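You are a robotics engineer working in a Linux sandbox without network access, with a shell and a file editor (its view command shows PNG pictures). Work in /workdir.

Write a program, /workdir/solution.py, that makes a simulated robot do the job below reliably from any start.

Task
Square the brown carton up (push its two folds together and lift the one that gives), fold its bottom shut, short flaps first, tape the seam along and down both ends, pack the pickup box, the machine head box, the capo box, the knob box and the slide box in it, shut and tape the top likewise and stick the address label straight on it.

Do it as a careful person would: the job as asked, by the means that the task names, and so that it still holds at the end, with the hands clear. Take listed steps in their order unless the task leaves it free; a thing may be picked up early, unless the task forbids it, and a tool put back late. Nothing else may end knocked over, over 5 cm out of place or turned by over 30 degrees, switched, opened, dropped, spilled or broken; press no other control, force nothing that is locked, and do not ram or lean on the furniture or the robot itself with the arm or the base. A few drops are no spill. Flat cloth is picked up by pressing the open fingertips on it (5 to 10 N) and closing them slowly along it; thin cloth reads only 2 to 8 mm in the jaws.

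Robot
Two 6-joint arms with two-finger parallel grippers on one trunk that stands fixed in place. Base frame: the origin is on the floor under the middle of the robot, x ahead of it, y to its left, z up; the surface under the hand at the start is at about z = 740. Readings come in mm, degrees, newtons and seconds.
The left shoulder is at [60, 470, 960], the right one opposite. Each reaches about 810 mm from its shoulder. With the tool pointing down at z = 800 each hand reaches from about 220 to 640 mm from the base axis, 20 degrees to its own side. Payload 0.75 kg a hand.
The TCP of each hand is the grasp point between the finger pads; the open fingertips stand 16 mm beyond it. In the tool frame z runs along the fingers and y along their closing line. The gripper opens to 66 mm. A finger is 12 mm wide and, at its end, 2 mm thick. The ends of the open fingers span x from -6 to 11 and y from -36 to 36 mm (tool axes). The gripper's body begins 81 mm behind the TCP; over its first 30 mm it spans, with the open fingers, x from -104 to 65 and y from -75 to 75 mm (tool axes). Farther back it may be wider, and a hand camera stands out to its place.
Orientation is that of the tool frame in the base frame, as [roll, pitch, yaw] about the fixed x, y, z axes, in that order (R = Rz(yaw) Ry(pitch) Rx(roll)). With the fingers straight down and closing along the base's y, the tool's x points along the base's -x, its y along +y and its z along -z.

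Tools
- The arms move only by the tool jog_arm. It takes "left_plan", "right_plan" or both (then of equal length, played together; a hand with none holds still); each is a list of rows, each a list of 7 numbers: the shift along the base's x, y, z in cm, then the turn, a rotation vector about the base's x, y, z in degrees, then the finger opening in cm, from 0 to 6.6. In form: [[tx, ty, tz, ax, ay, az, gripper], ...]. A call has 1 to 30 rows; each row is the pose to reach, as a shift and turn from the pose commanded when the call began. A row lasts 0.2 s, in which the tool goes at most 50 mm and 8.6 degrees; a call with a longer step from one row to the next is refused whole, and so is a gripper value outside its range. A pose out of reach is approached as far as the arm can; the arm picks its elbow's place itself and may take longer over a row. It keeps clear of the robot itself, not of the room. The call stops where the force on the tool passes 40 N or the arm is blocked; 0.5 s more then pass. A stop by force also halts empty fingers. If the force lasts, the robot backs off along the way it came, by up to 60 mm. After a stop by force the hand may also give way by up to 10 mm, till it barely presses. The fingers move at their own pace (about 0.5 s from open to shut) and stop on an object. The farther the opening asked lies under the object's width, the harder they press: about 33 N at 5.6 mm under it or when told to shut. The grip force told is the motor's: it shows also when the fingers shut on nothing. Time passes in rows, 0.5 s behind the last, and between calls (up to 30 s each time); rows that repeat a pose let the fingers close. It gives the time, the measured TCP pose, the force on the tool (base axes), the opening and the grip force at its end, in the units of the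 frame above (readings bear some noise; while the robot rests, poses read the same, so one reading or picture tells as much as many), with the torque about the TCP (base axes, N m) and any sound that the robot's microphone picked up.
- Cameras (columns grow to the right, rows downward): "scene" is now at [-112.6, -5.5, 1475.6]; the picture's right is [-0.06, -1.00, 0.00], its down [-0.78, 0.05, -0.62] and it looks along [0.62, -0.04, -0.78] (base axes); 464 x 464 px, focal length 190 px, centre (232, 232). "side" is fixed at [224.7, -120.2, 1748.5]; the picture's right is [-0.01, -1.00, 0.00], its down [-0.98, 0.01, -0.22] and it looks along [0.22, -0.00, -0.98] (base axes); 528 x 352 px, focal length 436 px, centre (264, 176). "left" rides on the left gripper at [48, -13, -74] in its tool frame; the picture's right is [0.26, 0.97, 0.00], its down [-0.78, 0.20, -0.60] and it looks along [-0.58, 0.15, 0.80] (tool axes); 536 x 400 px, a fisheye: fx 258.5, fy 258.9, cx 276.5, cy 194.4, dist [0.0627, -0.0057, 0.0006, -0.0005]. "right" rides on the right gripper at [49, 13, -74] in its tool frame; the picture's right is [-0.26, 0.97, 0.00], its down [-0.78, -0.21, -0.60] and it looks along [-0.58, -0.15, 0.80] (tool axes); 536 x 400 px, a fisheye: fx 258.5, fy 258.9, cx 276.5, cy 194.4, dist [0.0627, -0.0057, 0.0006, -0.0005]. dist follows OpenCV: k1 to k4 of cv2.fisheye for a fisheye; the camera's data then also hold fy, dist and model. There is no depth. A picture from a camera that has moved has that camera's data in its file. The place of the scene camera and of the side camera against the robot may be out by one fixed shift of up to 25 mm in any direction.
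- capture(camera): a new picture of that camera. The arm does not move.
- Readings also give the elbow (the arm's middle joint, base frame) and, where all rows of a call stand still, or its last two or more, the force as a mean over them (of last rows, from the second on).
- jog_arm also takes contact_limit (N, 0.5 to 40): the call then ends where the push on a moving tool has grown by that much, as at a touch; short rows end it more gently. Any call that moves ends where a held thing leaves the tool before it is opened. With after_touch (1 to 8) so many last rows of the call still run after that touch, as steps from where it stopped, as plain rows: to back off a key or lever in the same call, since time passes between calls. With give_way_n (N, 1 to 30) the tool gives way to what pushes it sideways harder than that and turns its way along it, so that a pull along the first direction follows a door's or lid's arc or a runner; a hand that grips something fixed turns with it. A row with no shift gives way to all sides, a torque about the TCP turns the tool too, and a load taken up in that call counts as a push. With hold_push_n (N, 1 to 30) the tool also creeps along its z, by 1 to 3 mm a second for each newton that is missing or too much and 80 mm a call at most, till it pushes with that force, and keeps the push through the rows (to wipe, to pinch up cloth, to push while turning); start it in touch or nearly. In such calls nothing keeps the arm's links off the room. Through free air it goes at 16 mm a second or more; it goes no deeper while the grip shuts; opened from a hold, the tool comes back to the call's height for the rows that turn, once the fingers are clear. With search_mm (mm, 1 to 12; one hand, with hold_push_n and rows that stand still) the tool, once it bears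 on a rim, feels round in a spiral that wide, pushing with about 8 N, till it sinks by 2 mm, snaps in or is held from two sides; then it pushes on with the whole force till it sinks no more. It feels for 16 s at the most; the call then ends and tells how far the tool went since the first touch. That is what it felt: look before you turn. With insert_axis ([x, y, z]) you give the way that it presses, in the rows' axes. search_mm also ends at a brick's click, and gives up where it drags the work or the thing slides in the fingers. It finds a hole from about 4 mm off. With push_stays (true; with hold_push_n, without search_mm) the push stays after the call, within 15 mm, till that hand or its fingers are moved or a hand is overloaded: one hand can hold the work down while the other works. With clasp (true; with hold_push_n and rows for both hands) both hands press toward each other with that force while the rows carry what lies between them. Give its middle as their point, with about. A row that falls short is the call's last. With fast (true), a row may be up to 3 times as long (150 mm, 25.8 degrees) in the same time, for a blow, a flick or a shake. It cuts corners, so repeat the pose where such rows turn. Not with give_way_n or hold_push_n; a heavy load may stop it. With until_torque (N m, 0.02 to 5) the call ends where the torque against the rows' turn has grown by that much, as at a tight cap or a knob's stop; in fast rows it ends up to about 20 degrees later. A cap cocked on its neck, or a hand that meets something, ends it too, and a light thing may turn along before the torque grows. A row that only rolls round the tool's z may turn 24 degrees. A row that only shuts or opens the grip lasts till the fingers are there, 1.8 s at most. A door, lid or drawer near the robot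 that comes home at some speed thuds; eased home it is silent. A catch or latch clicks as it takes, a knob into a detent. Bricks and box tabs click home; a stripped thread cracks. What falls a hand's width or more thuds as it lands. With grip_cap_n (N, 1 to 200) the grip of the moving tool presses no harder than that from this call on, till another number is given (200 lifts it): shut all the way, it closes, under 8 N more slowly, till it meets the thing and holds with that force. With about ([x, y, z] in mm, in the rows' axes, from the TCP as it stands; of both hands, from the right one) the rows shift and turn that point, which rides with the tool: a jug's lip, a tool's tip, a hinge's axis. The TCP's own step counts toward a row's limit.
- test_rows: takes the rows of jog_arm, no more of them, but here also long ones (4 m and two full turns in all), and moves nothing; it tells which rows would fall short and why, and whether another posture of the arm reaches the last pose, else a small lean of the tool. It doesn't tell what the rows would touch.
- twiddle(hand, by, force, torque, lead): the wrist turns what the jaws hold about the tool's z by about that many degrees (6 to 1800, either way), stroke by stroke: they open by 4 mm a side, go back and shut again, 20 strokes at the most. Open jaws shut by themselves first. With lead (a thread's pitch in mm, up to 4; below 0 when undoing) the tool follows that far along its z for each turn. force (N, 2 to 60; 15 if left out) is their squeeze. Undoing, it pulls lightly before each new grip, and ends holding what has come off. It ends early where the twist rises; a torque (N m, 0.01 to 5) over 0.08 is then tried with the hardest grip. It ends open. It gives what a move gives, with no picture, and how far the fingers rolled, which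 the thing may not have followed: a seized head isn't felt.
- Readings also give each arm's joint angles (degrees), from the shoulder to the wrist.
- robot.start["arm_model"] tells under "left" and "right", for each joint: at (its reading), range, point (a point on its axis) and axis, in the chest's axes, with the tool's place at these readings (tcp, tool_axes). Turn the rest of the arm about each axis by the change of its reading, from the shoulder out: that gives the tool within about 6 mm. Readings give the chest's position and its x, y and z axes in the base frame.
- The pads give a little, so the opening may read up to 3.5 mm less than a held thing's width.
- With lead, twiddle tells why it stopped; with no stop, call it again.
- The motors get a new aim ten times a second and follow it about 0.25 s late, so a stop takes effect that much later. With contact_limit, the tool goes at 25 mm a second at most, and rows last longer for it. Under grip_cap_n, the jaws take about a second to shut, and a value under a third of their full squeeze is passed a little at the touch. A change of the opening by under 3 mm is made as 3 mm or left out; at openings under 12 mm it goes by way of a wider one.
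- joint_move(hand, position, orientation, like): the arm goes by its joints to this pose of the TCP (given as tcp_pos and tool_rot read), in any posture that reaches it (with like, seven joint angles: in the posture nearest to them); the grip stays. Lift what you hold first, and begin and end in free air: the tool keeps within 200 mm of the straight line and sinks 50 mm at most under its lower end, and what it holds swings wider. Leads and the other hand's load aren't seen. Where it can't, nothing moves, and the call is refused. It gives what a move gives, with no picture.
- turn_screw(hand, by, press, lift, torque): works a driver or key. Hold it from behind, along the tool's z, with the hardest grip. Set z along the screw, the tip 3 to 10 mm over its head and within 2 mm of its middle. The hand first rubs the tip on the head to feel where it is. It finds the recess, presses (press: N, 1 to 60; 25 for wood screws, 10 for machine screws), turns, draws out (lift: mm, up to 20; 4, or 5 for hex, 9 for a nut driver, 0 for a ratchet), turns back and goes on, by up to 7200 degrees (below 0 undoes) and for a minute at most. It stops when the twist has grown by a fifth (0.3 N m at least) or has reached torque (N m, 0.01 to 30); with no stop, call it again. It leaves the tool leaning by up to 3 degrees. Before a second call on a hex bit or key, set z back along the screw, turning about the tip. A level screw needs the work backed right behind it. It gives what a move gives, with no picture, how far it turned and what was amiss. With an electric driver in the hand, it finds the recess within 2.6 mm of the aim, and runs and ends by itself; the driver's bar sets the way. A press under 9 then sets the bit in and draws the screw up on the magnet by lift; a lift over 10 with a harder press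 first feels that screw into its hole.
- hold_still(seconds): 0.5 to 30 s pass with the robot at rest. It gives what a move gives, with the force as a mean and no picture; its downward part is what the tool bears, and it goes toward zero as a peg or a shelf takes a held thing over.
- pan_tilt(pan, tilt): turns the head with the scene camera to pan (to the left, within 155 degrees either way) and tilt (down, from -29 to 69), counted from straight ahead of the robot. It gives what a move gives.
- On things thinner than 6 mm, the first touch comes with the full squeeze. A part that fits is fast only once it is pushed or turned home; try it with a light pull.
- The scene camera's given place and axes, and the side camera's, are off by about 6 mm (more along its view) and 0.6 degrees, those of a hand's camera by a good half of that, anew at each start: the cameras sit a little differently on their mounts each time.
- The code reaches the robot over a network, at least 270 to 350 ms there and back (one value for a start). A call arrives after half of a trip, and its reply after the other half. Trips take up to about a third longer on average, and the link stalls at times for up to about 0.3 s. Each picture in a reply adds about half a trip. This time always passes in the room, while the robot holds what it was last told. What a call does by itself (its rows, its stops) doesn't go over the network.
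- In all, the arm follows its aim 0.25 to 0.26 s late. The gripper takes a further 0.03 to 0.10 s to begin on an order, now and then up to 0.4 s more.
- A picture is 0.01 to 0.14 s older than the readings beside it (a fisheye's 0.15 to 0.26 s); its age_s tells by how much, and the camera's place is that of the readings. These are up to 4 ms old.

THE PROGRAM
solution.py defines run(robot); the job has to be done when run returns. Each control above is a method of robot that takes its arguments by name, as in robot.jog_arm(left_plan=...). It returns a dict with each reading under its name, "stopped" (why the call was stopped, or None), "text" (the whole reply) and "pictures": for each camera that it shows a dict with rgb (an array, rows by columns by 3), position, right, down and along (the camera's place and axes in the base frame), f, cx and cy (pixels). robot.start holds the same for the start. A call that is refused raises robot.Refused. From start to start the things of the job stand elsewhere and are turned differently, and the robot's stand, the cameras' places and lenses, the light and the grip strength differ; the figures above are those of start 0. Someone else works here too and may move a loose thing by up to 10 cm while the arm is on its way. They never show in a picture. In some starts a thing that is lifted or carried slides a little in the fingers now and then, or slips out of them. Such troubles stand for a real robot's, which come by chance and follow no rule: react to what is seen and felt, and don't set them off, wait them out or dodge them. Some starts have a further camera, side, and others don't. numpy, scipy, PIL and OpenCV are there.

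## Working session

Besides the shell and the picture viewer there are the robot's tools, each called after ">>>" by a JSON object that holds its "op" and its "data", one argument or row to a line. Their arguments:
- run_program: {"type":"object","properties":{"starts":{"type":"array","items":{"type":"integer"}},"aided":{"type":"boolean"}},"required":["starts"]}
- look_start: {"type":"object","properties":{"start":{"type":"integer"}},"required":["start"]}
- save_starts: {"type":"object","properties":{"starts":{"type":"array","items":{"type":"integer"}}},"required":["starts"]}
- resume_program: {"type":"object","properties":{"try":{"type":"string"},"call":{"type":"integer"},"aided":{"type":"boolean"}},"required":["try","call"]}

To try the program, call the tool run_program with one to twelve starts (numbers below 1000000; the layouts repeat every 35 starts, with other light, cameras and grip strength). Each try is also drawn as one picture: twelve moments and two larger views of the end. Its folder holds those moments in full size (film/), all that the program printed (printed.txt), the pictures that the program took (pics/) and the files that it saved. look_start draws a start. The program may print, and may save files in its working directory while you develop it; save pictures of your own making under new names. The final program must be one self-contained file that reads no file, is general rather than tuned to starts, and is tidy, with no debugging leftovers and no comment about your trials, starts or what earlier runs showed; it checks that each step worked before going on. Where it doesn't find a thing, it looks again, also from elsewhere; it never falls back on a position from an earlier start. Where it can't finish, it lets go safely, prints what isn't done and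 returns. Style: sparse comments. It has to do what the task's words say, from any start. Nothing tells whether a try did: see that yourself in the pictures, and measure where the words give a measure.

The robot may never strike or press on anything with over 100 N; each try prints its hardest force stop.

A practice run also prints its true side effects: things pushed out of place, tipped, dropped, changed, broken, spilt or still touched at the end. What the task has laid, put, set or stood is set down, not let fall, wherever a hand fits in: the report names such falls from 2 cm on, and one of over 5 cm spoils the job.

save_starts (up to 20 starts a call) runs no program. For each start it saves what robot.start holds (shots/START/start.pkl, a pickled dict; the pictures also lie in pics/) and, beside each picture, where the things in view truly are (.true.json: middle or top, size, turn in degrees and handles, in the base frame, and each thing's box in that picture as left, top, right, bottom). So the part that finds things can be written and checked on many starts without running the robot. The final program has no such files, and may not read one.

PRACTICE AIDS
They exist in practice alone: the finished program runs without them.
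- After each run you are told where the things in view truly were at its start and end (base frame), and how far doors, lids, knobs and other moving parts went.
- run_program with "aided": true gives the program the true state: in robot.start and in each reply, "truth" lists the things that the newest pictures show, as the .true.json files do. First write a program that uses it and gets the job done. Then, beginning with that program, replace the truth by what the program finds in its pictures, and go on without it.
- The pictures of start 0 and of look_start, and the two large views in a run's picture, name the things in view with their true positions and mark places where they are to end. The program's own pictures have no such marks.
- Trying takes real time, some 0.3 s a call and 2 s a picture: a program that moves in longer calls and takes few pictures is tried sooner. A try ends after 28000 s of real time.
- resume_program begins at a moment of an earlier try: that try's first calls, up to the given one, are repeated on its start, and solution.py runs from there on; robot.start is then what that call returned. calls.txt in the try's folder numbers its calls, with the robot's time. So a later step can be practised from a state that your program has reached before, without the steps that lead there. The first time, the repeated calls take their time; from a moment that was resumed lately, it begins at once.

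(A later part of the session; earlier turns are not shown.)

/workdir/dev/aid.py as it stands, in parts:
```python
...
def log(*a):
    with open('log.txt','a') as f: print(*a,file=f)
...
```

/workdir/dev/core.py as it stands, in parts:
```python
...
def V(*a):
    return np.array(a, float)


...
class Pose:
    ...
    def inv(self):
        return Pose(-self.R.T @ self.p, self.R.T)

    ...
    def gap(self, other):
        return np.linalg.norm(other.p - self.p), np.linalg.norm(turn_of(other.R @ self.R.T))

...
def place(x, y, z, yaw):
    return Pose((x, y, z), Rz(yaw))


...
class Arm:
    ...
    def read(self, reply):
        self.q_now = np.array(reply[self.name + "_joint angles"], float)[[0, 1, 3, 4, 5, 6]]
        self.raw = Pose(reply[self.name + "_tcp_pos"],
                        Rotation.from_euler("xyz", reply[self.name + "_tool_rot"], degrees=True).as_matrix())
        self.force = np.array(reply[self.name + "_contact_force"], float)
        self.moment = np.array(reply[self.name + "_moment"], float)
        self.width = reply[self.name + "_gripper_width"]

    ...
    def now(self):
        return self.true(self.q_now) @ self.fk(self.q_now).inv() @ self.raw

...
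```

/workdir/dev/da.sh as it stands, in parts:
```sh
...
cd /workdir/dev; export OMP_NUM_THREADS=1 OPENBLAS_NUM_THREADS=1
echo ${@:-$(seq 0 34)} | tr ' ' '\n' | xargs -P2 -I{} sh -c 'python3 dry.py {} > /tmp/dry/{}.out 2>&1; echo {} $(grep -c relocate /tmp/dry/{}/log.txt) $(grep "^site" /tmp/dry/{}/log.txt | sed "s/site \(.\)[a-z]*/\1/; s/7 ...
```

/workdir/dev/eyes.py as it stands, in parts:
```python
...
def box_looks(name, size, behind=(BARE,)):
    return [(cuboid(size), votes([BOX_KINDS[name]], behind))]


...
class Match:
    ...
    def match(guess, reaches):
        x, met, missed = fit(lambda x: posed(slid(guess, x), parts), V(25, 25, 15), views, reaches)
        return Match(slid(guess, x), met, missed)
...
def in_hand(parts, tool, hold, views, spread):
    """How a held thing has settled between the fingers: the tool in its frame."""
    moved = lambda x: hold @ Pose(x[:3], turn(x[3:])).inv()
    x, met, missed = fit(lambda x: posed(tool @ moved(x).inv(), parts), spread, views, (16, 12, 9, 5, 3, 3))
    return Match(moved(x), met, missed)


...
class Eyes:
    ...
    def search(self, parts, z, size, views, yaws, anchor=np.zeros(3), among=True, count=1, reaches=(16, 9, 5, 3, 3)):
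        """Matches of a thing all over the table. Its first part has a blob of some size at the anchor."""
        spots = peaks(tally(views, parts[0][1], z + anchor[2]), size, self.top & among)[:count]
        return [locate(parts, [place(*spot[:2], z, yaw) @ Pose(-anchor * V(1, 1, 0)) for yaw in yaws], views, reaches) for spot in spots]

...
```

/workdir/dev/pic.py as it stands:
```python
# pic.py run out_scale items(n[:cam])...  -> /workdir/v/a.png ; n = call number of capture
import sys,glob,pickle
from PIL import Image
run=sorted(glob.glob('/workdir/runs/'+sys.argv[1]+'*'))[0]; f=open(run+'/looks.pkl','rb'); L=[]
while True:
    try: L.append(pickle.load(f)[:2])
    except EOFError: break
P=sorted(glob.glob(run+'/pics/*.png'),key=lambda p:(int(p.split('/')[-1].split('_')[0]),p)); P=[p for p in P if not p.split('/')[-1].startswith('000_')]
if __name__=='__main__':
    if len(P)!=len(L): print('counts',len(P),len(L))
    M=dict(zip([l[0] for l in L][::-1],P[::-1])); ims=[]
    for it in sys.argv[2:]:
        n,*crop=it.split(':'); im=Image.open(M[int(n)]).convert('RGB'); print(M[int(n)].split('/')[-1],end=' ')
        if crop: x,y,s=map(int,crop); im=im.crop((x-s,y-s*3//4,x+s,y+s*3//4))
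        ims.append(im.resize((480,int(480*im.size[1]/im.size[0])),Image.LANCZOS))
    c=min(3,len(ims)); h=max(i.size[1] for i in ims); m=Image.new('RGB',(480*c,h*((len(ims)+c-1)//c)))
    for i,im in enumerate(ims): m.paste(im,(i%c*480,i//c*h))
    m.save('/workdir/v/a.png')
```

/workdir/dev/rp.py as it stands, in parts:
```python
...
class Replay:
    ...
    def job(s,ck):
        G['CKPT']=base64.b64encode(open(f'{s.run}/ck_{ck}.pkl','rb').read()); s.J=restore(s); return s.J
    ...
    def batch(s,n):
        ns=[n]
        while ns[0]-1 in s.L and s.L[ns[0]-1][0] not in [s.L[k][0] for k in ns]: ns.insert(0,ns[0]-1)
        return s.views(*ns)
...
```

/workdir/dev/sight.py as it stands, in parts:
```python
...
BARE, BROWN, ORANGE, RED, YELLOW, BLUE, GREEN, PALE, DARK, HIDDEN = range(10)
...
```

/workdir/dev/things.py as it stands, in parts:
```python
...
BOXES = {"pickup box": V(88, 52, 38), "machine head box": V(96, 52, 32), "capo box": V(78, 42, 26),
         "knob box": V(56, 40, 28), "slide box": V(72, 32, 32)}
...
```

```bash
cd /workdir && for s in 135; do echo "== $s"; grep -E -B12 -A4 "^STOP.*force" runs/118_start$s/log.txt | /tmp/f 170 | grep -v "^TEXT" | head -50; done; sed -n 111,273p dev/job.py
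```

```text
== 135
relocate pickup box left [330.7 263.8 759. ] [300. 10. 759.] 0.0
begin pick left 2.1 [0] 1 [ 42.2 3.3 128.3 -12.9 38.2 58.2]
gripped pickup box #485 l e[ 0.4 -0.4 -0.3] F[-0.6 -0.6 9.9] w51 | C[444, -132, 792] yaw-53 tilt90 btf=-19.7 lbf=89.8 lw=87.6 
begin set_down left 8.5 [0] 1 [ 66.7 35.5 79.3 -12.1 59.4 76.5]
over #496 l e[-0.5 0.7 -7.4] F[ 4.1 -2.5 5.9] w51 | C[462, -150, 792] yaw-56 tilt90 bbf=90 fbf=90.1 ftf=-14.9 lbf=89.8 ltf=1.5 lw=87.6 
STOP stopped in row 5 (left hand): the force on the tool passed its limit at 44 N (the readings are from after the stop); the commanded pose is now the measured one []
CARRY stopped in row 5 (left hand): the force on the tool passed its limit at 44 N (the readings are from after the stop); the commanded pose is now the measured one 51.3
begin set_down left 1.5 [0] 1 [ 42.3 5.4 129.4 -13.8 35. 58.6]
RESYNC left True [ -1. -14.4 31.6]
over #511 l e[2.6 0.2 0.3] F[ 2.1 3.1 11.1] w51 | C[463, -151, 792] yaw-56 tilt90 btf=-19.7 lbf=89.8 ltf=1.5 lw=87.6 
STOP stopped in row 5 (left hand): the force on the tool passed its limit at 43 N (the readings are from after the stop); the commanded pose is now the measured one []
CARRY stopped in row 5 (left hand): the force on the tool passed its limit at 43 N (the readings are from after the stop); the commanded pose is now the measured one 51.3
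begin set_down left 0.6 [0] 1 [ 42.3 5.4 129.4 -13.8 35. 58.6]
RESYNC left True [ 6. -0.2 7.2]
    # -- the small boxes

    def outline(self, pose, size, ends=0.0, sides=0.0):
        """Points all over a box's top, with margins."""
        return pose @ np.array([(x * (size[0] / 2 + ends), y * (size[1] / 2 + sides), size[2] / 2 - 8)
                                for x in np.linspace(-1, 1, 5) for y in np.linspace(-1, 1, 4)])

    def spots(self, name, centre, claimed):
        """Free places for a box on the table, the nearest to a point first."""
        size, free = self.eyes.sizes[name], self.eyes.free & ~np.asarray(claimed)
        blocks = [block for other, block in self.room.items() if other not in ("table", "stand", name)]
        fingers = [(box, V(36, self.eyes.sizes[other][1] + 44, 80)) for other, box in self.eyes.boxes.items() if other != name]
        gaps, clear = gauge(blocks), gauge(blocks + fingers)
        inner = ndimage.binary_erosion(free, iterations=5) & ndimage.binary_erosion(self.eyes.top, iterations=8)
        grid = GRID[::3, ::3][inner[::3, ::3]] + EZ * (TABLE + size[2] / 2)
        grid = grid[(clear(dots(grid)) > size[1] / 2) & (grid[:, 0] < 620) & far_from(self.spoilt, grid, 25)]
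        for point in sorted(grid, key=lambda p: np.linalg.norm(p[:2] - centre)):
            for spot in (place(*point, yaw) for yaw in range(0, 360, 30)):
                outline, gripped = self.outline(spot, size, 6, 6), self.outline(spot, size, -20, 20)
                if (charted(free, outline[None]).all() and min(clear(dots(outline)).min(), gaps(dots(gripped)).min()) > 3
                        and self.room.clutter.query(np.vstack([outline, gripped]) - EZ * 15)[0].min() > 18):
                    yield spot

    def reachable(self, arm, tool, name, limit=28, ignore=(), height=85):
        return bool(arm.postures(tool)) and self.rig.rate(arm, [tool + EZ * height, tool], ("table", name, *ignore))[0] < limit

    def pickable(self, name, arm, box=None, limit=28, packing=False):
        """The holds by which an arm can take a box, those with room for the fingers first."""
        box, size = box or self.eyes.boxes[name], self.eyes.sizes[name]
        gaps = self.room.gauge(("table", name))
        rooms = [(gaps(finger_balls(box @ hold, min(66, size[1] + 24))).min(), hold) for hold in box_holds(size, packing)]
        for room, hold in sorted(rooms, key=lambda pair: (pair[0] < 3, pair[0] < 7)):
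            tool = box @ hold
            barred = any(np.linalg.norm(tool @ ALONG_FINGERS - points, axis=1).max() < 7 for points in self.barred)
            if room > -4 and not barred and self.reachable(arm, tool, name, limit):
                yield hold

    def pick(self, name, arm, hold):
        """Grip a box. False where it lies otherwise than was thought."""
        size, box, rig = self.eyes.sizes[name], self.eyes.boxes[name], self.rig
        rig.begin(arm, [[[box @ hold + EZ * 85, box @ hold]]], min(66, size[1] + 24), ("table", name))
        for height, slack in ((32, 25), (0, 7)):
            rig.settle(arm)
            # A hold stays barred if the hand doesn't get there.
            self.barred.append(box @ hold @ ALONG_FINGERS)
            seen = self.eyes.look_at_box(name, arm) or (box if height else None)
            if seen is None or max(seen.gap(box)) > slack or np.any(self.eyes.sizes[name] != size):
                self.draw_back()
                return False
            box = seen
            rig.move({arm: box @ hold + EZ * height}, step=16 if height else 8)
            self.barred.pop()
        if DRY: globals()["HELD"] = size[1]
        if not size[1] - 7 < rig.fingers(arm, 0) < size[1] + 6:
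            rig.fingers(arm, 66)
            raise Mishap(f"the {name} isn't gripped")
        note(self, 'gripped ' + name, arm)
        del self.room[name]
        middle = hold.inv() @ (V(-1, 0, 1)[:, None] * EX * (size[0] - size[1]) / 2)
        arm.bear(0.1, np.column_stack([middle, [size[1] * 0.65] * 3]))
        return True

    def set_down(self, name, arm, hold, goal, ignore=()):
        rig, tool = self.rig, goal() @ hold
        above = 968 - tool.p[2] if ignore else 70
        rig.begin(arm, [[[tool + EZ * above, tool + EZ * 20]]], None, ("table", *BOXES, *ignore))
        rig.settle(arm)
        hold = self.eyes.box_in_hand(name, arm, hold)
        tool = goal(arm) @ hold
        rig.move({arm: [tool + EZ * above, tool + EZ * 22]}, step=12)
        rig.settle(arm)
        note(self, 'over', arm)
        rig.move({arm: tool - EZ * 2}, step=5)
        note(self, 'down', arm)
        if arm.now.p[2] > tool.p[2] + 14:
            raise Mishap(f"the {name} doesn't go down")
        self.eyes.put_box(name, arm.now @ hold.inv())
        arm.bear()
        rig.fingers(arm, min(66, self.eyes.sizes[name][1] + 16))
        with suppress(Mishap):
            rig.move({arm: tool + EZ * above}, step=15)

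    def carry(self, name, arm, hold, goal, ignore=()):
        """Take a box and set it down where goal() tells, or else back where it was. Tells whether it got there."""
        if not self.pick(name, arm, hold):
            return False
        size, origin, tries = self.eyes.sizes[name], self.eyes.boxes[name], 3 if ignore else 1
        for attempt in range(tries + 3):
            try:
                self.rig.move({arm: arm.aim + EZ * max(0, (845 if attempt == 0 else 968) - arm.aim.p[2])}, step=16)
                self.set_down(name, arm, hold, *((goal, ignore) if attempt < tries else (lambda *_: origin,)))
                return attempt < tries
            except Mishap as mishap:
                print("trying again:", mishap)
                log('CARRY', mishap, arm.width)
                if self.rig.fingers(arm, 0) < size[1] - 9:
                    arm.bear()
                    self.eyes.put_box(name, arm.now @ hold.inv())
                    raise Mishap(f"the {name} has slipped out") from None
                self.spoilt += [goal().p] * (attempt == 0 and not ignore)
        raise Trouble(f"the {name} can't be set down")

    def relocate(self, name, centre, suits=None, anywhere=False):
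        """Move a box to a free place on the table with whichever arm can."""
        suits = suits or (lambda spot: any(self.pickable(name, self.left, spot, 16)))
        for arm in self.rig.arms:
            holds = list(islice(self.pickable(name, arm), 6))
            for spot in islice(self.spots(name, centre, not anywhere and self.claimed), 400) if holds else ():
                hold = next((hold for hold in holds if self.reachable(arm, spot @ hold, name, 22)), None)
                if hold and suits(spot):
                    log('relocate', name, arm.name, self.eyes.boxes[name].p, spot.p, spot.yaw)
                    self.eyes.stand_back(self.rig.other(arm))
                    self.carry(name, arm, hold, lambda *_: spot)
                    return True
        return False

    def rakes(self, name):
        """Ways to draw a box nearer, as (cost, arm, direction, plan). Shoving other boxes along costs much."""
        box, size, ignore = self.eyes.boxes[name], self.eyes.sizes[name], ("table", name)
        for swerve, arm in product((0, 30, -30, 55, -55), self.rig.arms):
            out = Rz(swerve) @ unit((box.p - arm.shoulder) * V(1, 1, 0))
            ahead = self.outline(box - out * 55, size)
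            shoves, jams = (self.room.gauge(passed)(dots(ahead)).min() < 0 for passed in (ignore, (*ignore, *BOXES)))
            if not jams and charted(self.eyes.top, ahead[None] - EX * 25).all():
                plans = [plan for plan in rake_plans(arm, box, size, out) if far_from(self.spoilt, plan[1][0].p[None], 14)]
                cost, plan, _ = self.rig.choose(arm, plans, ignore)
                if plan:
                    yield cost + abs(swerve) / 3 + 100 * shoves, arm, out, plan

    def rake(self, name):
        """Draw a box nearer that neither hand can take, or else move one that is in the way of that."""
        rig, boxes, ignore = self.rig, self.eyes.boxes, ("table", name)
        box, way = boxes[name], min(self.rakes(name), key=lambda way: way[0], default=None)
        if way is None:
            return any(self.relocate(other, V(380, 260)) for other in boxes if 0 < boxes[other].gap(box)[0] < 160)
        _, arm, out, plan = way
        log('rake', name, arm.name, round(way[0]), box.p, out, plan[1][0].p)
        self.eyes.stand_back(rig.other(arm))
        rig.begin(arm, [plan], 66, ignore)
        seen = self.eyes.look_at_box(name, arm)
        if seen and seen.gap(box)[0] < 12:
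            self.spoilt.append(plan[1][0].p)
            near, down, pull, leave = rig.begin(arm, [[[pose + (seen.p - box.p) for pose in leg] for leg in plan]], 0, ignore)
            rig.move({arm: near[1]})
            rig.settle(arm)
            rig.move({arm: down + pull + leave}, step=6)
            self.eyes.put_box(name, seen - out * 48)
        return True

    def clear(self, views=None):
        """Bring the boxes off the parts of the table that are claimed, and within the left hand's reach."""
        covered = lambda name: charted(self.claimed, self.outline(self.eyes.boxes[name], self.eyes.sizes[name])[None]).sum()

        def step(attempt):
            self.eyes.look_at_boxes(None if attempt else views)
            far = [name for name in self.eyes.boxes if "flat" in self.claims and not any(self.pickable(name, self.left))]
            names = sorted((name for name in self.eyes.boxes if covered(name) or name in far), key=covered)
            log('in the way', names, [(n, self.eyes.boxes[n].p, round(self.eyes.boxes[n].yaw)) for n in far])
            return not (any(self.relocate(name, V(380, 260)) for name in names)
                        or any(self.relocate(name, V(300, 20), anywhere=True) for name in far)
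                        or any(self.rake(name) for name in far))
        self.retry(step, 24, "the boxes are in the carton's way")
```

```bash
cd /workdir && awk '/gripped pickup box #485/{f=1} f{print; n++} n>48{exit}' runs/118_start135/log.txt | /tmp/f 190; echo; grep -E "^(felt|touch|lifted|swung) .* r e" runs/118_start138/log.txt runs/118_start142/log.txt | cut -d: -f2 | /tmp/f 130 | cut -d'|' -f1 | tail -16
```

```text
gripped pickup box #485 l e[ 0.4 -0.4 -0.3] F[-0.6 -0.6 9.9] w51 | C[444, -132, 792] yaw-53 tilt90 btf=-19.7 lbf=89.8 lw=87.6 
begin set_down left 8.5 [0] 1 [ 66.7 35.5 79.3 -12.1 59.4 76.5]
over #496 l e[-0.5 0.7 -7.4] F[ 4.1 -2.5 5.9] w51 | C[462, -150, 792] yaw-56 tilt90 bbf=90 fbf=90.1 ftf=-14.9 lbf=89.8 ltf=1.5 lw=87.6 
TEXT 497 stops so far: 1, the hardest at 44 N
TEXT 497 stopped in row 5 (left hand): the force on the tool passed its limit at 44 N (the readings are from after the stop); the commanded pose is now the measured one
STOP stopped in row 5 (left hand): the force on the tool passed its limit at 44 N (the readings are from after the stop); the commanded pose is now the measured one []
CARRY stopped in row 5 (left hand): the force on the tool passed its limit at 44 N (the readings are from after the stop); the commanded pose is now the measured one 51.3
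begin set_down left 1.5 [0] 1 [ 42.3 5.4 129.4 -13.8 35. 58.6]
RESYNC left True [ -1. -14.4 31.6]
over #511 l e[2.6 0.2 0.3] F[ 2.1 3.1 11.1] w51 | C[463, -151, 792] yaw-56 tilt90 btf=-19.7 lbf=89.8 ltf=1.5 lw=87.6 
STOP stopped in row 5 (left hand): the force on the tool passed its limit at 43 N (the readings are from after the stop); the commanded pose is now the measured one []
CARRY stopped in row 5 (left hand): the force on the tool passed its limit at 43 N (the readings are from after the stop); the commanded pose is now the measured one 51.3
begin set_down left 0.6 [0] 1 [ 42.3 5.4 129.4 -13.8 35. 58.6]
RESYNC left True [ 6. -0.2 7.2]
over #523 l e[-1.9 -0.8 -1.2] F[-2.4 -1.7 -0.6] w51 | C[463, -151, 792] yaw-56 tilt90 btf=-19.7 ltf=1.5 lw=87.6 
down #524 l e[-0. 1.2 1.6] F[ 0.6 -0.4 7.7] w51 | C[463, -151, 792] yaw-56 tilt90 btf=-19.7 ltf=1.5 lw=87.6 
relocate pickup box left [330.8 263.4 759. ] [270. 10. 759.] 0.0
begin pick left 0.1 [0] 1 [ 36.3 8.4 119.6 2.7 50.9 40.8]
gripped pickup box #543 l e[-0.8 0. -0. ] F[ 0.6 -1. 6.9] w51 | C[463, -151, 792] yaw-56 tilt90 btf=-19.7 ltf=1.5 lw=87.6 
begin set_down left 13.7 [0] 1 [64.6 36.5 76.2 2.7 66.2 67.5]
over #555 l e[-1.3 -0.2 -2.3] F[ 1.2 -0.3 -0.2] w51 | C[463, -151, 792] yaw-56 tilt90 bbf=90 fbf=90.1 ftf=-14.9 lbf=89.8 ltf=1.5 lw=87.6 
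down #556 l e[-2.3 -0.3 -0.4] F[-1.6 1.5 5.8] w51 | C[463, -151, 792] yaw-56 tilt90 bbf=90 fbf=90.1 ftf=-14.9 lbf=89.8 ltf=1.5 lw=87.6 
begin pick right 1.5 [0] 1 [ 68.7 38.3 70.4 -0.7 71.4 -114.3]
RESYNC right True [-1.4 4.9 2.4]
gripped pickup box #579 r e[ 0.8 -1.1 -0.8] F[-1.8 2.4 9.4] w51 | C[463, -151, 792] yaw-56 tilt90 bbf=90 fbf=90.1 ftf=-14.9 lbf=89.8 ltf=1.5 lw=87.6 
begin set_down right 0.5 [0] 1 [ 36.8 15. 87.6 -0.7 77.5 -93.2]
 see carton #589 149/15 [ 393.2 -196.4 842.6] -57 S skew 92(87.6) flaps [ 4. -1. -21. -15.]([1.5, -0.0, -19.7, -14.9]) err[-0.1 -2.9] -0.5
over #591 r e[ 0.5 0.4 -1.1] F[ 0.2 1.4 -0.9] w51 | C[463, -151, 792] yaw-56 tilt90 bbf=90 btf=-19.7 fbf=90.1 ftf=-14.9 rbf=89.8 
down #592 r e[0.7 0.1 2. ] F[ 0.1 -1. 3.7] w51 | C[463, -151, 792] yaw-56 tilt90 bbf=90 btf=-19.7 fbf=90.1 lbf=89.8 rbf=89.8 

felt #346 r e[1.1 0.2 6.2] F[ 15.8 -11.2 25.8] w66 
felt #381 r e[ 0.2 -0.1 6.2] F[ 14. -10.5 23.5] w66 
felt #413 r e[0.3 0.5 6.1] F[ 13.6 -10.3 25. ] w66 
felt #446 r e[0.5 0.7 6.2] F[18.2 -8.7 27.9] w66 
felt #478 r e[ 0.1 -0.2 6.3] F[ 15.6 -12.4 27.6] w66 
touch #479 l e[0. 3.2 3.4] F[-3. -5.2 6. ] w0 r e[ 9.1 1.4 -0.9] F[ 25.3 -10.3 25. ] w65 
lifted #481 l e[-13.9 11.8 3.6] F[-9. -0.9 8.8] w0 r e[ 3.4 1. -1.2] F[ 5.4 -0.4 -2.7] w66 
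swung #482 l e[-10.8 7.8 2.4] F[-5.6 2.6 6.5] w0 r e[-2.1 3.1 13.3] F[ 5.5 -1.5 12.8] w66 
felt #342 r e[ 0.6 -0.1 5. ] F[16. -9.9 26.5] w66 
felt #417 r e[0.9 0.7 4.9] F[ 14.5 -10.3 26. ] w66 
felt #454 r e[-0. 0.2 5. ] F[13.5 -7.9 23. ] w66 
felt #490 r e[1.5 2.5 5. ] F[11.6 -9.6 24. ] w66 
touch #491 l e[-1.7 4.8 3.6] F[-6.9 -3.2 11. ] w0 r e[ 5.8 5.5 -0.8] F[ 9.8 -2.6 8.6] w66 
lifted #493 l e[-10.6 11.5 3.7] F[-7.5 0. 7.6] w0 r e[2.9 4. 0.3] F[ 4.3 0.6 -1.2] w66 
swung #494 l e[-8.8 6.6 3. ] F[-3. 6.7 -1.4] w0 r e[-1.2 5.9 11.9] F[ 5.7 -2.6 11.7] w66 
```

```bash
cd /workdir && sed -n 845,960p dev/job.py; grep -n "def box_in_hand" -A28 dev/eyes.py
```

```text
    # -- packing

    def pack(self):
        self.claims.clear()
        for name in BOXES:
            self.retry(lambda _: self.eyes.box_in_carton(name) or self.pack_box(name), 8, f"the {name} isn't packed")
            self.packed[name] = self.eyes.boxes.pop(name)
            del self.room[name]

    def pack_box(self, name):
        eyes, arm = self.eyes, self.right
        eyes.look_at_boxes()
        size, side = eyes.sizes[name], int(name in STACKS[1])
        floor = sum(eyes.sizes[other][2] for other in STACKS[side] if other in self.packed)

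        def goal(watcher=None):
            if watcher:
                eyes.look_at_carton()
            return self.carton.frame @ place((2 * side - 1) * (40 + min(16, size[0] / 2 - 18)), 0,
                                             6 - HIGH + floor + size[2] / 2, end + 180 * (1 - side))

        for hold in self.pickable(name, arm, packing=True):
            end = 0 if hold.p[0] < 0 else 180
            if self.reachable(arm, goal() @ hold, name, ignore=("carton",), height=180):
                self.eyes.stand_back(self.left)
                return self.carry(name, arm, hold, goal, ("carton",))
        # The left hand brings it, or else a box that is in the way, to where the right hand can take it.
        centre = V(295, 5)
        others = sorted(set(eyes.boxes) - {name}, key=lambda other: np.linalg.norm(eyes.boxes[other].p[:2] - centre))
        hand_over = lambda limit: self.relocate(
            name, centre, suits=lambda spot: spot.p[1] < 90 and any(self.pickable(name, arm, spot, limit, True)))
        if not (hand_over(12) or any(self.relocate(other, V(380, 300)) for other in others
                                     if np.linalg.norm(eyes.boxes[other].p[:2] - centre) < 140)
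                or hand_over(24) or not any(self.pickable(name, self.left)) and self.rake(name)):
            raise Trouble(f"the {name} is out of reach")

    # -- the label

    def label(self):
        self.retry(self.peel, 5, "the label isn't taken")
        self.retry(self.lay, 3, "the label isn't laid on")
        self.retry(self.smooth, 3, "the label isn't pressed down")

    def plan_label(self, label):
        """Which hand is to take the label and how, and where the carton must stand for that."""
        rig, ways = self.rig, []
        for cost, work in sorted(around(self.work, (0, 35), (0, -45, -75), (0, -15)), key=lambda pair: pair[0]):
            self.room["carton"] = Carton(work + EZ * UPRIGHT, True, 90, [90] * 4, True).block()
            for arm in rig.arms:
                spot = label_spot(work + EZ * UPRIGHT, arm)
                base = cost - 3 * arm.side + rig.choose(rig.other(arm), dab_plans(spot, (52, -50)), ("carton",))[0]
                ways += [(base + hold.gap(label_holds()[0])[0] + rig.choose(arm, [peel_plan(label, hold)], ("feeder",))[0]
                          + rig.choose(arm, [lay_plan(spot, hold)], ("carton",))[0], work, arm, hold) for hold in label_holds()]
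            if min(way[0] for way in ways) < cost + 40:
                break
        self.eyes.expect()
        return min(ways, key=lambda way: way[0])[1:]

    def peel(self, attempt):
        rig, eyes = self.rig, self.eyes
        self.work, *self.sticker = self.plan_label(eyes.look_at_label())
        arm, hold = self.sticker
        self.find_carton()
        label = eyes.look_at_label()
        rig.begin(arm, [peel_plan(label, hold)], 30, ("feeder",))
        rig.settle(arm)
        near, pinch, peel = rig.begin(arm, [peel_plan(eyes.look_at_label(), hold)], 30, ("feeder",))
        rig.move({arm: near[1]}, step=10)
        rig.settle(arm)
        rig.move({arm: pinch[0] + eyes.label.R[:, 0] * 2 * attempt}, step=8)
        rig.fingers(arm, 0)
        rig.move({arm: peel}, step=6)
        return not eyes.label_on_feeder()

    def lay(self, _):
        rig, (arm, hold) = self.rig, self.sticker
        other = rig.other(arm)
        rig.begin(arm, [lay_plan(label_spot(self.carton.frame, arm), hold)], None, ("carton",))
        self.eyes.look_at_carton()
        near, lay, leave = lay_plan(label_spot(self.carton.frame, arm), hold)
        rig.move({arm: near[1]})
        rig.settle(arm)
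        rig.move({arm: lay}, step=6)
        note(self, 'laid', arm)
        near, dabs, _ = rig.begin(other, dab_plans(label_spot(self.carton.frame, arm), (46, 30, 14, 0)), 0, ("carton",))
        rig.move({other: near[1]})
        rig.settle(other)
        with suppress(Mishap):
            rig.move({other: dabs}, step=7)
        rig.fingers(arm, 14)
        rig.move({arm: leave}, step=5)
        rig.move({other: other.aim + EZ * 25})
        return True

    def smooth(self, attempt):
        rig, arm = self.rig, self.sticker[0]
        other = rig.other(arm)
        self.eyes.stand_back(*[arm, other][:attempt + 1])
        self.eyes.look_at_carton()
        spot = label_spot(self.carton.frame, arm) + EZ * 2 * attempt
        near, dabs, leave = rig.begin(other, dab_plans(spot, (-7, -17, -28, -39, -50, 7, 22, 38, 52)), 0, ("carton",))
        rig.move({other: near[1:] + dabs + leave}, step=7)
        self.eyes.stand_back()
        return self.eyes.label_on_carton(label_spot(self.carton.frame, arm))
471:    def box_in_hand(self, name, arm, hold):
472-        match = in_hand(box_looks(name, self.sizes[name], (BARE, BROWN)), arm.now, hold, self.see(*self.fixed, arm.name),
473-                        V(8, 1, 8, 1.5, 8, 1.5))
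474-        check(name, Match(arm.now @ match.thing.inv(), match.met, match.missed), hold.gap(match.thing))
475-        return match.thing if match.share > 0.7 and match.met > 12 else hold
476-
477-    def box_in_carton(self, name):
478-        """Whether a box that has slipped out over the carton lies in it."""
479-        rim = self.carton.frame
480-        if np.any(np.abs(rim.inv() @ self.boxes[name].p)[:2] > INNER + 30):
481-            return False
482-        views, inside = self.hunt(rim.p, self.rig.arms[1:])[:1], patch(rim @ cuboid((*2 * INNER, 0))[0])
483-        shown = [ndimage.uniform_filter(tally(views, votes([BOX_KINDS[name]], ()), TABLE + z), 5)[inside].max() for z in (30, 70)]
484-        log('in carton', name, shown)
485-        return max(shown) > 0.3
486-
487-    # -- the carton
488-
489-    def expect(self, **state):
490-        self.carton = self.carton.but(**state)
491-        self.ways[self.carton.standing] = self.carton
492-        self.room["carton"] = self.carton.block()
493-
494-    def search_carton(self, way, views):
495-        """A first guess at the carton anywhere on the table, lying or standing in some way."""
496-        spot = peaks(tally(views, CARTON_VOTES, TABLE + 80), 240, self.top)[0]
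497-        frame = way.frame + (spot - way.block()[0].p) * V(1, 1, 0)
498-        return max((way.but(frame=frame.turned(EZ * yaw, spot)) for yaw in range(-90, 91, 15)),
499-                   key=lambda guess: brown_covered(guess, views))
```

```bash
cd /workdir && sed -n 484,498p runs/118_start135/calls.txt; grep -n -A6 "gripped pickup box #485" runs/118_start135/log.txt | cut -c1-220; cat dev/cl.py | head -20; python3 dev/pic.py 118_start135 493 495 508 510 2>&1 | tail -2
```

```text
484 928.3 s jog_arm
485 930.0 s jog_arm
486 931.8 s jog_arm
487 938.8 s jog_arm
488 941.2 s jog_arm
489 942.2 s jog_arm
490 942.6 s capture
491 943.1 s capture
492 943.6 s capture
493 946.6 s jog_arm
494 947.6 s jog_arm
495 948.6 s jog_arm
496 949.6 s jog_arm
497 951.5 s jog_arm
498 952.5 s jog_arm
335:gripped pickup box #485 l e[ 0.4 -0.4 -0.3] F[-0.6 -0.6  9.9] w51  | C[444, -132, 792] yaw-53 tilt90 btf=-19.7 lbf=89.8 ltf=0 lw=87.6 rtf=-0 
336-begin set_down left 8.5 [0] 1 [ 66.7  35.5  79.3 -12.1  59.4  76.5]
337-  see pickup box #492 39/12 [296.3   9.1 839.4] 1 err[-6.7  0.1 15.4] -0.3 [15.4 35.6]
338-over #496 l e[-0.5  0.7 -7.4] F[ 4.1 -2.5  5.9] w51  | C[462, -150, 792] yaw-56 tilt90 bbf=90 fbf=90.1 ftf=-14.9 lbf=89.8 ltf=1.5 lw=87.6 
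339-TEXT 497 stops so far: 1, the hardest at 44 N
340-TEXT 497 stopped in row 5 (left hand): the force on the tool passed its limit at 44 N (the readings are from after the stop); the commanded pose is now the measured one
341-STOP stopped in row 5 (left hand): the force on the tool passed its limit at 44 N (the readings are from after the stop); the commanded pose is now the measured one []
# cl.py run from to : compact calls, with picture numbers
import sys,glob,re
run=sorted(glob.glob('/workdir/runs/'+sys.argv[1]+'*'))[0]
C=[l.split() for l in open(run+'/calls.txt') if l[0].isdigit()]
P=sorted((p.split('/')[-1][:-4] for p in glob.glob(run+'/pics/*.png') if '/000_' not in p),key=lambda p:(int(p.split('_')[0]),p))
cap=[c[0] for c in C if c[3]=='capture']; M=dict(zip(cap[::-1],P[::-1])); out=[]; t0=0
for c in C:
    t=float(c[1])
    if int(sys.argv[2])<=int(c[0])<=int(sys.argv[3]):
        if c[3]=='capture':
            if M[c[0]].endswith('scene'): out.append(f'\n[{c[0]} {t:.0f}s pic {M[c[0]].split("_")[0]}]')
        else: out.append(f"{'J' if c[3]=='joint_move' else 'H' if c[3]=='pan_tilt' else ''}{t-t0:.1f}")
    t0=t
print(len(cap),len(P),' '.join(out))
                                         ~^^^^^^^^
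KeyError: 493
```

```bash
cd /workdir && python3 dev/pic.py 118_start135 492 2>&1 | tail -2; python3 dev/cl.py 118_start135 478 525 | cut -c1-400; grep -n "def in_hand" -A16 dev/*.py | cut -d- -f2- | head -30; grep -n "def fit" -A42 dev/sight.py; grep -n "def box_holds" -A12 dev/plans.py
```

```text
521_left.png 472 472 1.9 1.1 
[481 925s pic 510] 2.1 1.7 1.8 7.0 2.4 1.0 
[490 943s pic 519] 3.0 1.0 1.0 1.0 1.9 1.0 3.2 3.0 J1.1 1.2 1.0 0.9 
[505 963s pic 534] 2.5 1.0 0.9 1.2 2.0 1.0 3.2 1.9 J1.0 
[517 979s pic 546] 2.3 0.9 1.0 1.0 1.8 1.0
dev/eyes.py:97:def in_hand(parts, tool, hold, views, spread):
98-    """How a held thing has settled between the fingers: the tool in its frame."""
99-    moved = lambda x: hold @ Pose(x[:3], turn(x[3:])).inv()
100-    x, met, missed = fit(lambda x: posed(tool @ moved(x).inv(), parts), spread, views, (16, 12, 9, 5, 3, 3))
101-    return Match(moved(x), met, missed)
102-
103-
104-def printed(box, size, views):
105-    """Whether a box's top shows white print on black, as no shadow does."""
106-    top = box @ (np.array([list(product(np.linspace(-0.4, 0.4, 20), np.linspace(-0.4, 0.4, 10), [0.5]))]) * size)
107-    shares = (np.bincount(sample(view.kind + 1, view.project(top))[0], minlength=11)[1:] / 200 for view in views)
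108-    return any(share[PALE] > 0.08 and share[DARK:].sum() > 0.3 and share[PALE:].sum() > 0.85 for share in shares)
109-
110-
111-def varied(carton, x):
112-    return Carton(slid(carton.frame, x), carton.standing, np.clip(carton.skew + x[3], 1, 130), carton.flaps + x[4:], carton.floored)
113-
133:def fit(model, spread, views, reaches=(16, 9, 5, 3, 3), start=None):
134-    """Match shapes to their outlines in some views. model(x) gives the shapes as (faces, votes) and may move the views;
135-    spread is how far each x is likely to be from zero. Gives x and the weights of the outline that is met and missed."""
136-    x = np.zeros(len(spread)) if start is None else start / spread
137-    for reach in reaches:
138-        shapes, pairs, missed = model(x * spread), [], 0.0
139-        firsts = np.cumsum([0] + [faces.size * 2 for faces, _ in shapes])
140-        for view in views:
141-            found = [(first, view.edges(*shape, reach)) for first, shape in zip(firsts, shapes)]
142-            found = [(first + edges[0], *edges[1:]) for first, edges in found if edges]
143-            if found:
144-                missed += sum(edges[4] for edges in found)
145-                pairs.append((view, *(np.concatenate(column) for column in list(zip(*found))[:4])))
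146-        if not pairs:
147-            return x * spread, 0.0, 0.0
148-
149-        def gaps(x):
150-            points = np.vstack([edge_points(faces)[0] for faces, _ in model(x * spread)])
151-            return np.concatenate([((view.project(points[index]) - edge) * normal).sum(1) for view, index, normal, edge, _ in pairs])
152-
153-        gap, weight = gaps(x), np.concatenate([pair[4] for pair in pairs])
154-        slope = np.column_stack([(gaps(x + nudge) - gap) * 1e3 for nudge in np.eye(len(x)) * 1e-3])
155-        step = np.zeros(len(x))
156-        for soft in (reach / 1.5, reach / 3, reach / 4):
157-            heavy = slope.T * weight / (1 + ((gap + slope @ step) / soft) ** 2)
158-            step = -np.linalg.solve(heavy @ slope + np.eye(len(x)), heavy @ gap + x)
159-        x = x + step
160-    near = np.abs(gap + slope @ step) < 1.8
161-    model(x * spread)
162-    return x * spread, weight[near].sum(), missed + weight[~near].sum()
191:def box_holds(size, packing=False):
192-    """Ways to take a box across its width, the plainest first, as the tool in the box's frame."""
193-    most = min(16, size[0] / 2 - 18)
194-    if packing:
195-        keys = [(lean, 180, -most) for lean in (0, 10, 18)]
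196-    else:
197-        keys = [(lean, roll, 8 * sind(lean)) for lean in (0, 14, 28, 40) for roll in (0, 180)]
198-        keys += [(lean, roll, x) for lean in (0, 20) for roll in (0, 180) for x in (most, -most)]
199-        keys += [(40, 0, -most / 2), (45, 0, -most / 2), (45, 180, -most / 2), (50, 0, -most / 2), (48, 0, 16 - size[0] / 2)]
200-    return [place(0, 0, 0, end) @ tip(V(x, 0, size[2] / 2 - 17), pointing(0, lean, roll))
201-            for lean, roll, x in keys for end in (0, 180)]
202-
203-
```

View /workdir/v/a.png

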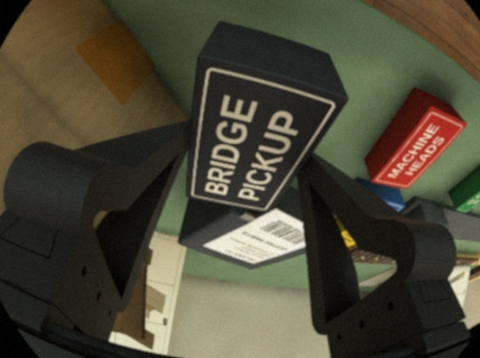

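```bash
cd /workdir && cat > /tmp/bh.py <<'E'
import glob,re
n=0
for r in sorted(glob.glob('runs/10[67]_start*')+glob.glob('runs/11[158]_start*')):
    try: L=open(r+'/log.txt').read().split('\n')
    except: continue
    for i,l in enumerate(L):
        m=re.match(r'  see (.* box) #(\d+) (\d+)/(\d+) .*\[ *([\d.]+) +([\d.]+)\]\s*$',l)
        if m and any(x.startswith('begin set_down') for x in L[i-2:i]):
            n+=1
            if float(m.group(5))>6 or float(m.group(6))>9:
                nx=[re.sub(r'\s+',' ',x.split('|')[0])[:52] for x in L[i+1:i+5] if x.startswith(('down','STOP'))][:1]
                print(r[5:],m.group(1)[:7],m.group(3)+'/'+m.group(4),re.sub(r'\s+',' ',l[l.find('err'):]) if 'err' in l else l[-14:],nx)
print(n)
E
python3 /tmp/bh.py | tail -50
```

```text
106_start17 capo bo 33/0 err[3.3 1.2 0.2] -1.4 [6.2 1.2] ['down #136 l e[ 3.6 6.3 13.5] F[-10.2 -14.2 35.3] w41']
106_start4 slide b 40/12 err[ 0.5 0.7 -0.9] 0.4 [7.3 1.2] ['down #115 r e[-1.3 -2. 1.7] F[ 5.1 -4.6 2.2] w31 ']
106_start4 capo bo 47/0 err[ 0. -2.6 0.6] 0.3 [7.7 0.5] []
106_start7 machine 47/17 err[ 1.4 -8. -2.8] -1.4 [6.5 3.8] []
106_start8 knob bo 68/1 err[ 3.1 -0.1 0.4] 0.4 [6.7 2.8] ['down #142 l e[-0.8 1.7 2.5] F[ 1. -0.8 12.8] w39 ']
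107_start26 knob bo 42/14 err[-3.1 0.1 -3.8] 0.6 [ 2.1 10.1] ['down #255 r e[-1. 2.9 3.4] F[ 6.7 -3.3 5.5] w39 ']
107_start36 machine 48/11 err[-0.7 0.7 -2. ] -0.4 [8.5 4.6] []
107_start40 slide b 47/16 err[-3.1 -2.1 -3.5] 0.5 [4.8 9.3] ['down #113 r e[-2.1 0.6 4.7] F[ 6.1 -1.5 5. ] w31 ']
107_start44 knob bo 62/4 err[-1.4 3. -1.3] 0.5 [6.9 1.3] ['down #110 r e[-2.1 -1.6 2.3] F[ 6.2 -2.5 1.8] w39 ']
107_start57 knob bo 96/1 err[ 0.1 3.2 -1.5] 0.5 [13.3 27.8] []
111_start114 pickup  45/4 err[1.4 0.4 8.9] 0.5 [ 4.2 11.5] ['down #146 l e[-0.6 0.5 9.6] F[-1.9 -6.4 22.8] w52 ']
111_start115 capo bo 90/1 err[-4.4 -0.5 0.7] -0.2 [10.8 1.9] ['down #821 l e[0.4 0. 3.4] F[-7.8 0.5 10.6] w41 ']
111_start116 slide b 67/1 err[-1.2 4.5 -1.6] 0.0 [7.7 1.9] ['down #123 r e[0.6 3.7 1.5] F[ 6.6 -4.5 3. ] w31 ']
111_start118 machine 53/15 err[-5.8 -3. -0.6] 0.0 [7.9 2.7] []
115_start121 slide b 64/18 err[-1.7 -3.8 -9.4] -0.5 [14.2 31.5] ['down #818 l e[ 2.3 -0.9 7.5] F[-7.7 2.1 11.4] w31 ']
115_start126 capo bo 55/1 err[ 7.2 4.2 -1.2] 0.4 [6.6 0.7] ['down #739 r e[1. 0.1 0.7] F[0.5 0.6 7.9] w41 ']
115_start127 capo bo 64/2 err[-4.4 1.6 -0.9] 0.2 [8.8 1.4] ['down #145 l e[ 0.4 -0.7 0.9] F[-1.6 -0.3 8.6] w41 ']
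115_start130 slide b 63/17 err[-7.1 1.8 -1.8] -0.5 [6.3 0.9] ['down #197 r e[0.1 1.8 1.4] F[ 5.8 -5.3 1.8] w31 ']
115_start130 capo bo 56/0 err[-6.8 -1.7 -0.2] -0.7 [4.7 9.6] ['down #889 r e[0.3 2. 0.5] F[0.6 0.6 3.2] w41 ']
115_start131 capo bo 48/0 err[-5.6 -1. -1.1] 0.1 [7.1 0.6] ['down #739 r e[-0.6 0.7 2.3] F[-0.7 0.2 4.8] w41 ']
115_start131 knob bo 53/3 err[-6.1 -0.2 -1.1] -0.3 [8.4 4.6] []
118_start132 slide b 71/19 err[ 4.6 -0.1 -5.5] -1.0 [ 6.9 12.8] ['STOP out of reach ["left hand out of reach, approach']
118_start133 slide b 63/18 err[ 3.6 -1.6 -8. ] -1.6 [11. 26.7] ['down #796 l e[ 5.4 -1.9 10.6] F[-7.2 0.3 9.6] w31 ']
118_start134 slide b 55/4 err[-6.9 -1.9 -0.5] 0.2 [6.1 0.8] ['down #984 r e[0.3 1. 1.8] F[-2. -1.2 6.9] w31 ']
118_start135 pickup  39/12 err[-6.7 0.1 15.4] -0.3 [15.4 35.6] ['STOP stopped in row 5 (left hand): the force on the ']
118_start135 pickup  44/11 err[-9. 1.8 7.7] -1.0 [ 7.2 12.6] ['STOP stopped in row 5 (left hand): the force on the ']
118_start135 pickup  47/8 err[-4.1 0.2 0.9] -0.8 [ 4.5 10.1] ['down #524 l e[-0. 1.2 1.6] F[ 0.6 -0.4 7.7] w51 ']
118_start135 capo bo 49/0 err[-1.7 2.3 -0.5] 0.2 [6.5 1.7] ['down #748 r e[-0.2 1. 1.1] F[0.4 1.1 0.8] w41 ']
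118_start135 knob bo 79/4 err[-2.4 0.9 -0.6] -0.4 [6.9 0.7] ['down #781 l e[ 0.4 -1.6 0.7] F[-0.3 0.4 4.4] w39 ']
118_start135 slide b 66/17 err[ -2. -0.1 -12.5] -1.0 [18. 36.6] ['STOP out of reach ["left hand out of reach, approach']
118_start135 slide b 76/21 err[ -1.1 -0.3 -11.3] -1.2 [11. 22.6] ['down #884 l e[ 3.1 -1.4 6.1] F[-7.3 2.2 6.4] w31 ']
118_start136 capo bo 94/1 err[-0.2 -0.8 2.6] -0.7 [6.8 1.1] ['down #85 l e[-0.5 1.7 5.2] F[-3.3 -7.5 17.7] w41 ']
118_start136 slide b 60/13 err[-1. -0.8 -7.2] 0.6 [ 7.2 11.8] ['down #197 r e[-0.5 0.4 1.4] F[ 5.8 -1.5 4.4] w31 ']
118_start142 slide b 72/0 err[ 7.4 -1.5 -1.1] -0.7 [6.3 0.9] ['down #279 l e[ 0.1 -0.1 1.3] F[ 0.8 -0.3 6.4] w31 ']
118_start143 pickup  45/10 err[ 6.9 -5.1 8.8] -0.2 [ 7.9 12.3] ['down #121 l e[-0.7 1.1 8.6] F[-3.6 -5.1 33.7] w52 ']
786
```

```bash
cd /workdir && grep -n "^def check" -A22 dev/aid.py | head -50; cat > /tmp/bh2.py <<'E'
exec(open('/workdir/dev/rp.py').read())
import re
np.set_printoptions(precision=1,suppress=True,linewidth=170)
rng=np.random.default_rng(0); out=[]
for run in sys.argv[1:]:
    R=Replay(run); L=open(R.run+'/log.txt').read().split('\n'); J=R.job(9)
    for i,l in enumerate(L):
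        m=re.match(r'  see (.* box) #(\d+) (\d+)/(\d+) .*\[ *([\d.]+) +([\d.]+)\]\s*$',l)
        b=[x for x in L[i-2:i] if x.startswith('begin set_down')]
        if not(m and b): continue
        name=m.group(1); arm=J.left if 'left' in b[-1] else J.right
        views=R.batch(int(m.group(2)))
        if name not in R.T: continue
        t=R.T[name]; 
        p=V(*t['middle']) if 'middle' in t else None
        if p is None: print(t); break
        yaw=float(re.search(r'\] (-?\d+) err',l).group(1))
        box=place(*p,yaw); hold=(box+rng.normal(0,2.5,3)).inv()@arm.now
        row=[]
        for spread in (V(8,1,8,1.5,8,1.5),V(6,1,3,1.5,1.5,1.5)):
            mt=in_hand(box_looks(name,J.eyes.sizes[name],(BARE,BROWN)),arm.now,hold,views,spread)
            est=arm.now@mt.thing.inv()
            row+=[mt.share,np.linalg.norm((est.p-p)[:2]),est.p[2]-p[2],hold.gap(mt.thing)[1]]
        out.append((run,name,m.group(2),row))
pickle.dump(out,open('/tmp/bh2_%s.pkl'%sys.argv[1],'wb'))
for name in BOXES:
    A=np.array([r[3] for r in out if r[1]==name]); print(name,len(A),'\n  median',np.median(np.abs(A),0),'\n  90%   ',np.percentile(np.abs(A),90,axis=0),'\n  max   ',np.abs(A).max(0))
for r in out:
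    if r[3][3]>8 or abs(r[3][2])>6 or abs(r[3][6])>6: print(r[:3],np.round(r[3],2))
E
(timeout 500 python3 /tmp/bh2.py 118_start135 118_start133 118_start143 118_start132 > /tmp/bh2a.txt 2>&1 & timeout 500 python3 /tmp/bh2.py 115_start121 118_start136 115_start130 111_start114 > /tmp/bh2b.txt 2>&1; wait); tail -42 /tmp/bh2a.txt; tail -42 /tmp/bh2b.txt
```

```text
46:def checkpoint(name,obj,robot):
47-    class P(pickle.Pickler):
48-        def persistent_id(s,o):
49-            if o is robot: return 'robot'
50-            if isinstance(o,type) and globals().get(o.__name__) is o and o.__module__==Pose.__module__: return o.__name__
51-            if isinstance(o,np.ndarray) and o.dtype==np.uint8 and o.size>200000: return 'none'
52-    with open(f'ck_{name}.pkl','wb') as f:
53-        pickle.dump(robot.n,f); P(f).dump(obj)
54-    log('CHECKPOINT',name,robot.n)
55-def restore(robot):
56-    class U(pickle.Unpickler):
57-        def persistent_load(s,k): return robot if k=='robot' else None if k=='none' else globals()[k]
58-    got=[]
59-    for c in CKPT if isinstance(CKPT,list) else [CKPT]:
60-        f=io.BytesIO(base64.b64decode(c)); got.append((pickle.load(f),U(f).load()))
61-    robot.n,o=min(got,key=lambda g:abs(g[1].rig.reply['clock']-robot.start.get('clock',0)))
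62-    Counted.first=robot.n
63-    o.eyes.__dict__.setdefault('ways',{}); o.__dict__.setdefault('barred',[]); o.__dict__.setdefault('spoilt',[]); o.__dict__.setdefault('awkward',False); o.__dict__.setdefault('skimming',-2.5)
64-    if 'wall' not in o.room and o.eyes.top is not None: o.room['wall']=(Pose((300,min(GRID[o.eyes.top][:,1].min(),-720)-110,1000)),(2000,200,1000))
65-    return o
66-def cal20(rig):
67-    L,R=rig.arms
68-    L.offset,L.shift=V(0.31,0.33,-0.47,-1.32,-0.31,-1.17),V(-3.56,-1.61,-0.31)
numpy/_core/fromnumeric.py:3860: RuntimeWarning: Mean of empty slice.
  return _methods._mean(a, axis=axis, dtype=dtype,
numpy/_core/_methods.py:144: RuntimeWarning: invalid value encountered in scalar divide
  ret = ret.dtype.type(ret / rcount)
{'name': 'pickup box', 'centre': [332.0, 265.0, 830.0], 'size': [88.0, 52.0, 38.0], 'yaw': -180.0, 'tilt': 1, 'foot_top_z': [810.0, 849.0]}
{'name': 'capo box', 'centre': [353.0, 239.0, 822.0], 'size': [78.0, 42.0, 26.0], 'yaw': 120.0, 'tilt': 1, 'foot_top_z': [809.0, 835.0]}
{'name': 'pickup box', 'centre': [310.0, 346.0, 829.0], 'size': [88.0, 52.0, 38.0], 'yaw': -180.0, 'tilt': 2, 'foot_top_z': [809.0, 850.0]}
{'name': 'machine head box', 'centre': [406.0, 292.0, 829.0], 'size': [96.0, 52.0, 32.0], 'yaw': -31.0, 'tilt': 1, 'foot_top_z': [812.0, 846.0]}
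Traceback (most recent call last):
  File "/tmp/bh2.py", line 27, in <module>
    A=np.array([r[3] for r in out if r[1]==name]); print(name,len(A),'\n  median',np.median(np.abs(A),0),'\n  90%   ',np.percentile(np.abs(A),90,axis=0),'\n  max   ',np.abs(A).max(0))
                                                                                                                      ~~~~~~~~~~~~~^^^^^^^^^^^^^^^^^^^^^
IndexError: index -1 is out of bounds for axis 0 with size 0
numpy/_core/fromnumeric.py:3860: RuntimeWarning: Mean of empty slice.
  return _methods._mean(a, axis=axis, dtype=dtype,
numpy/_core/_methods.py:144: RuntimeWarning: invalid value encountered in scalar divide
  ret = ret.dtype.type(ret / rcount)
{'name': 'capo box', 'centre': [345.0, 269.0, 823.0], 'size': [78.0, 42.0, 26.0], 'yaw': 0.0, 'tilt': 0, 'foot_top_z': [810.0, 837.0]}
{'name': 'capo box', 'centre': [327.0, 267.0, 825.0], 'size': [78.0, 42.0, 26.0], 'yaw': -179.0, 'tilt': 1, 'foot_top_z': [811.0, 839.0]}
{'name': 'pickup box', 'centre': [385.0, 252.0, 831.0], 'size': [88.0, 52.0, 38.0], 'yaw': -180.0, 'tilt': 0, 'foot_top_z': [812.0, 850.0]}
{'name': 'machine head box', 'centre': [379.0, 264.0, 829.0], 'size': [96.0, 52.0, 32.0], 'yaw': 0.0, 'tilt': 0, 'foot_top_z': [813.0, 845.0]}
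Traceback (most recent call last):
  File "/tmp/bh2.py", line 27, in <module>
    A=np.array([r[3] for r in out if r[1]==name]); print(name,len(A),'\n  median',np.median(np.abs(A),0),'\n  90%   ',np.percentile(np.abs(A),90,axis=0),'\n  max   ',np.abs(A).max(0))
                                                                                                                      ~~~~~~~~~~~~~^^^^^^^^^^^^^^^^^^^^^
IndexError: index -1 is out of bounds for axis 0 with size 0
```

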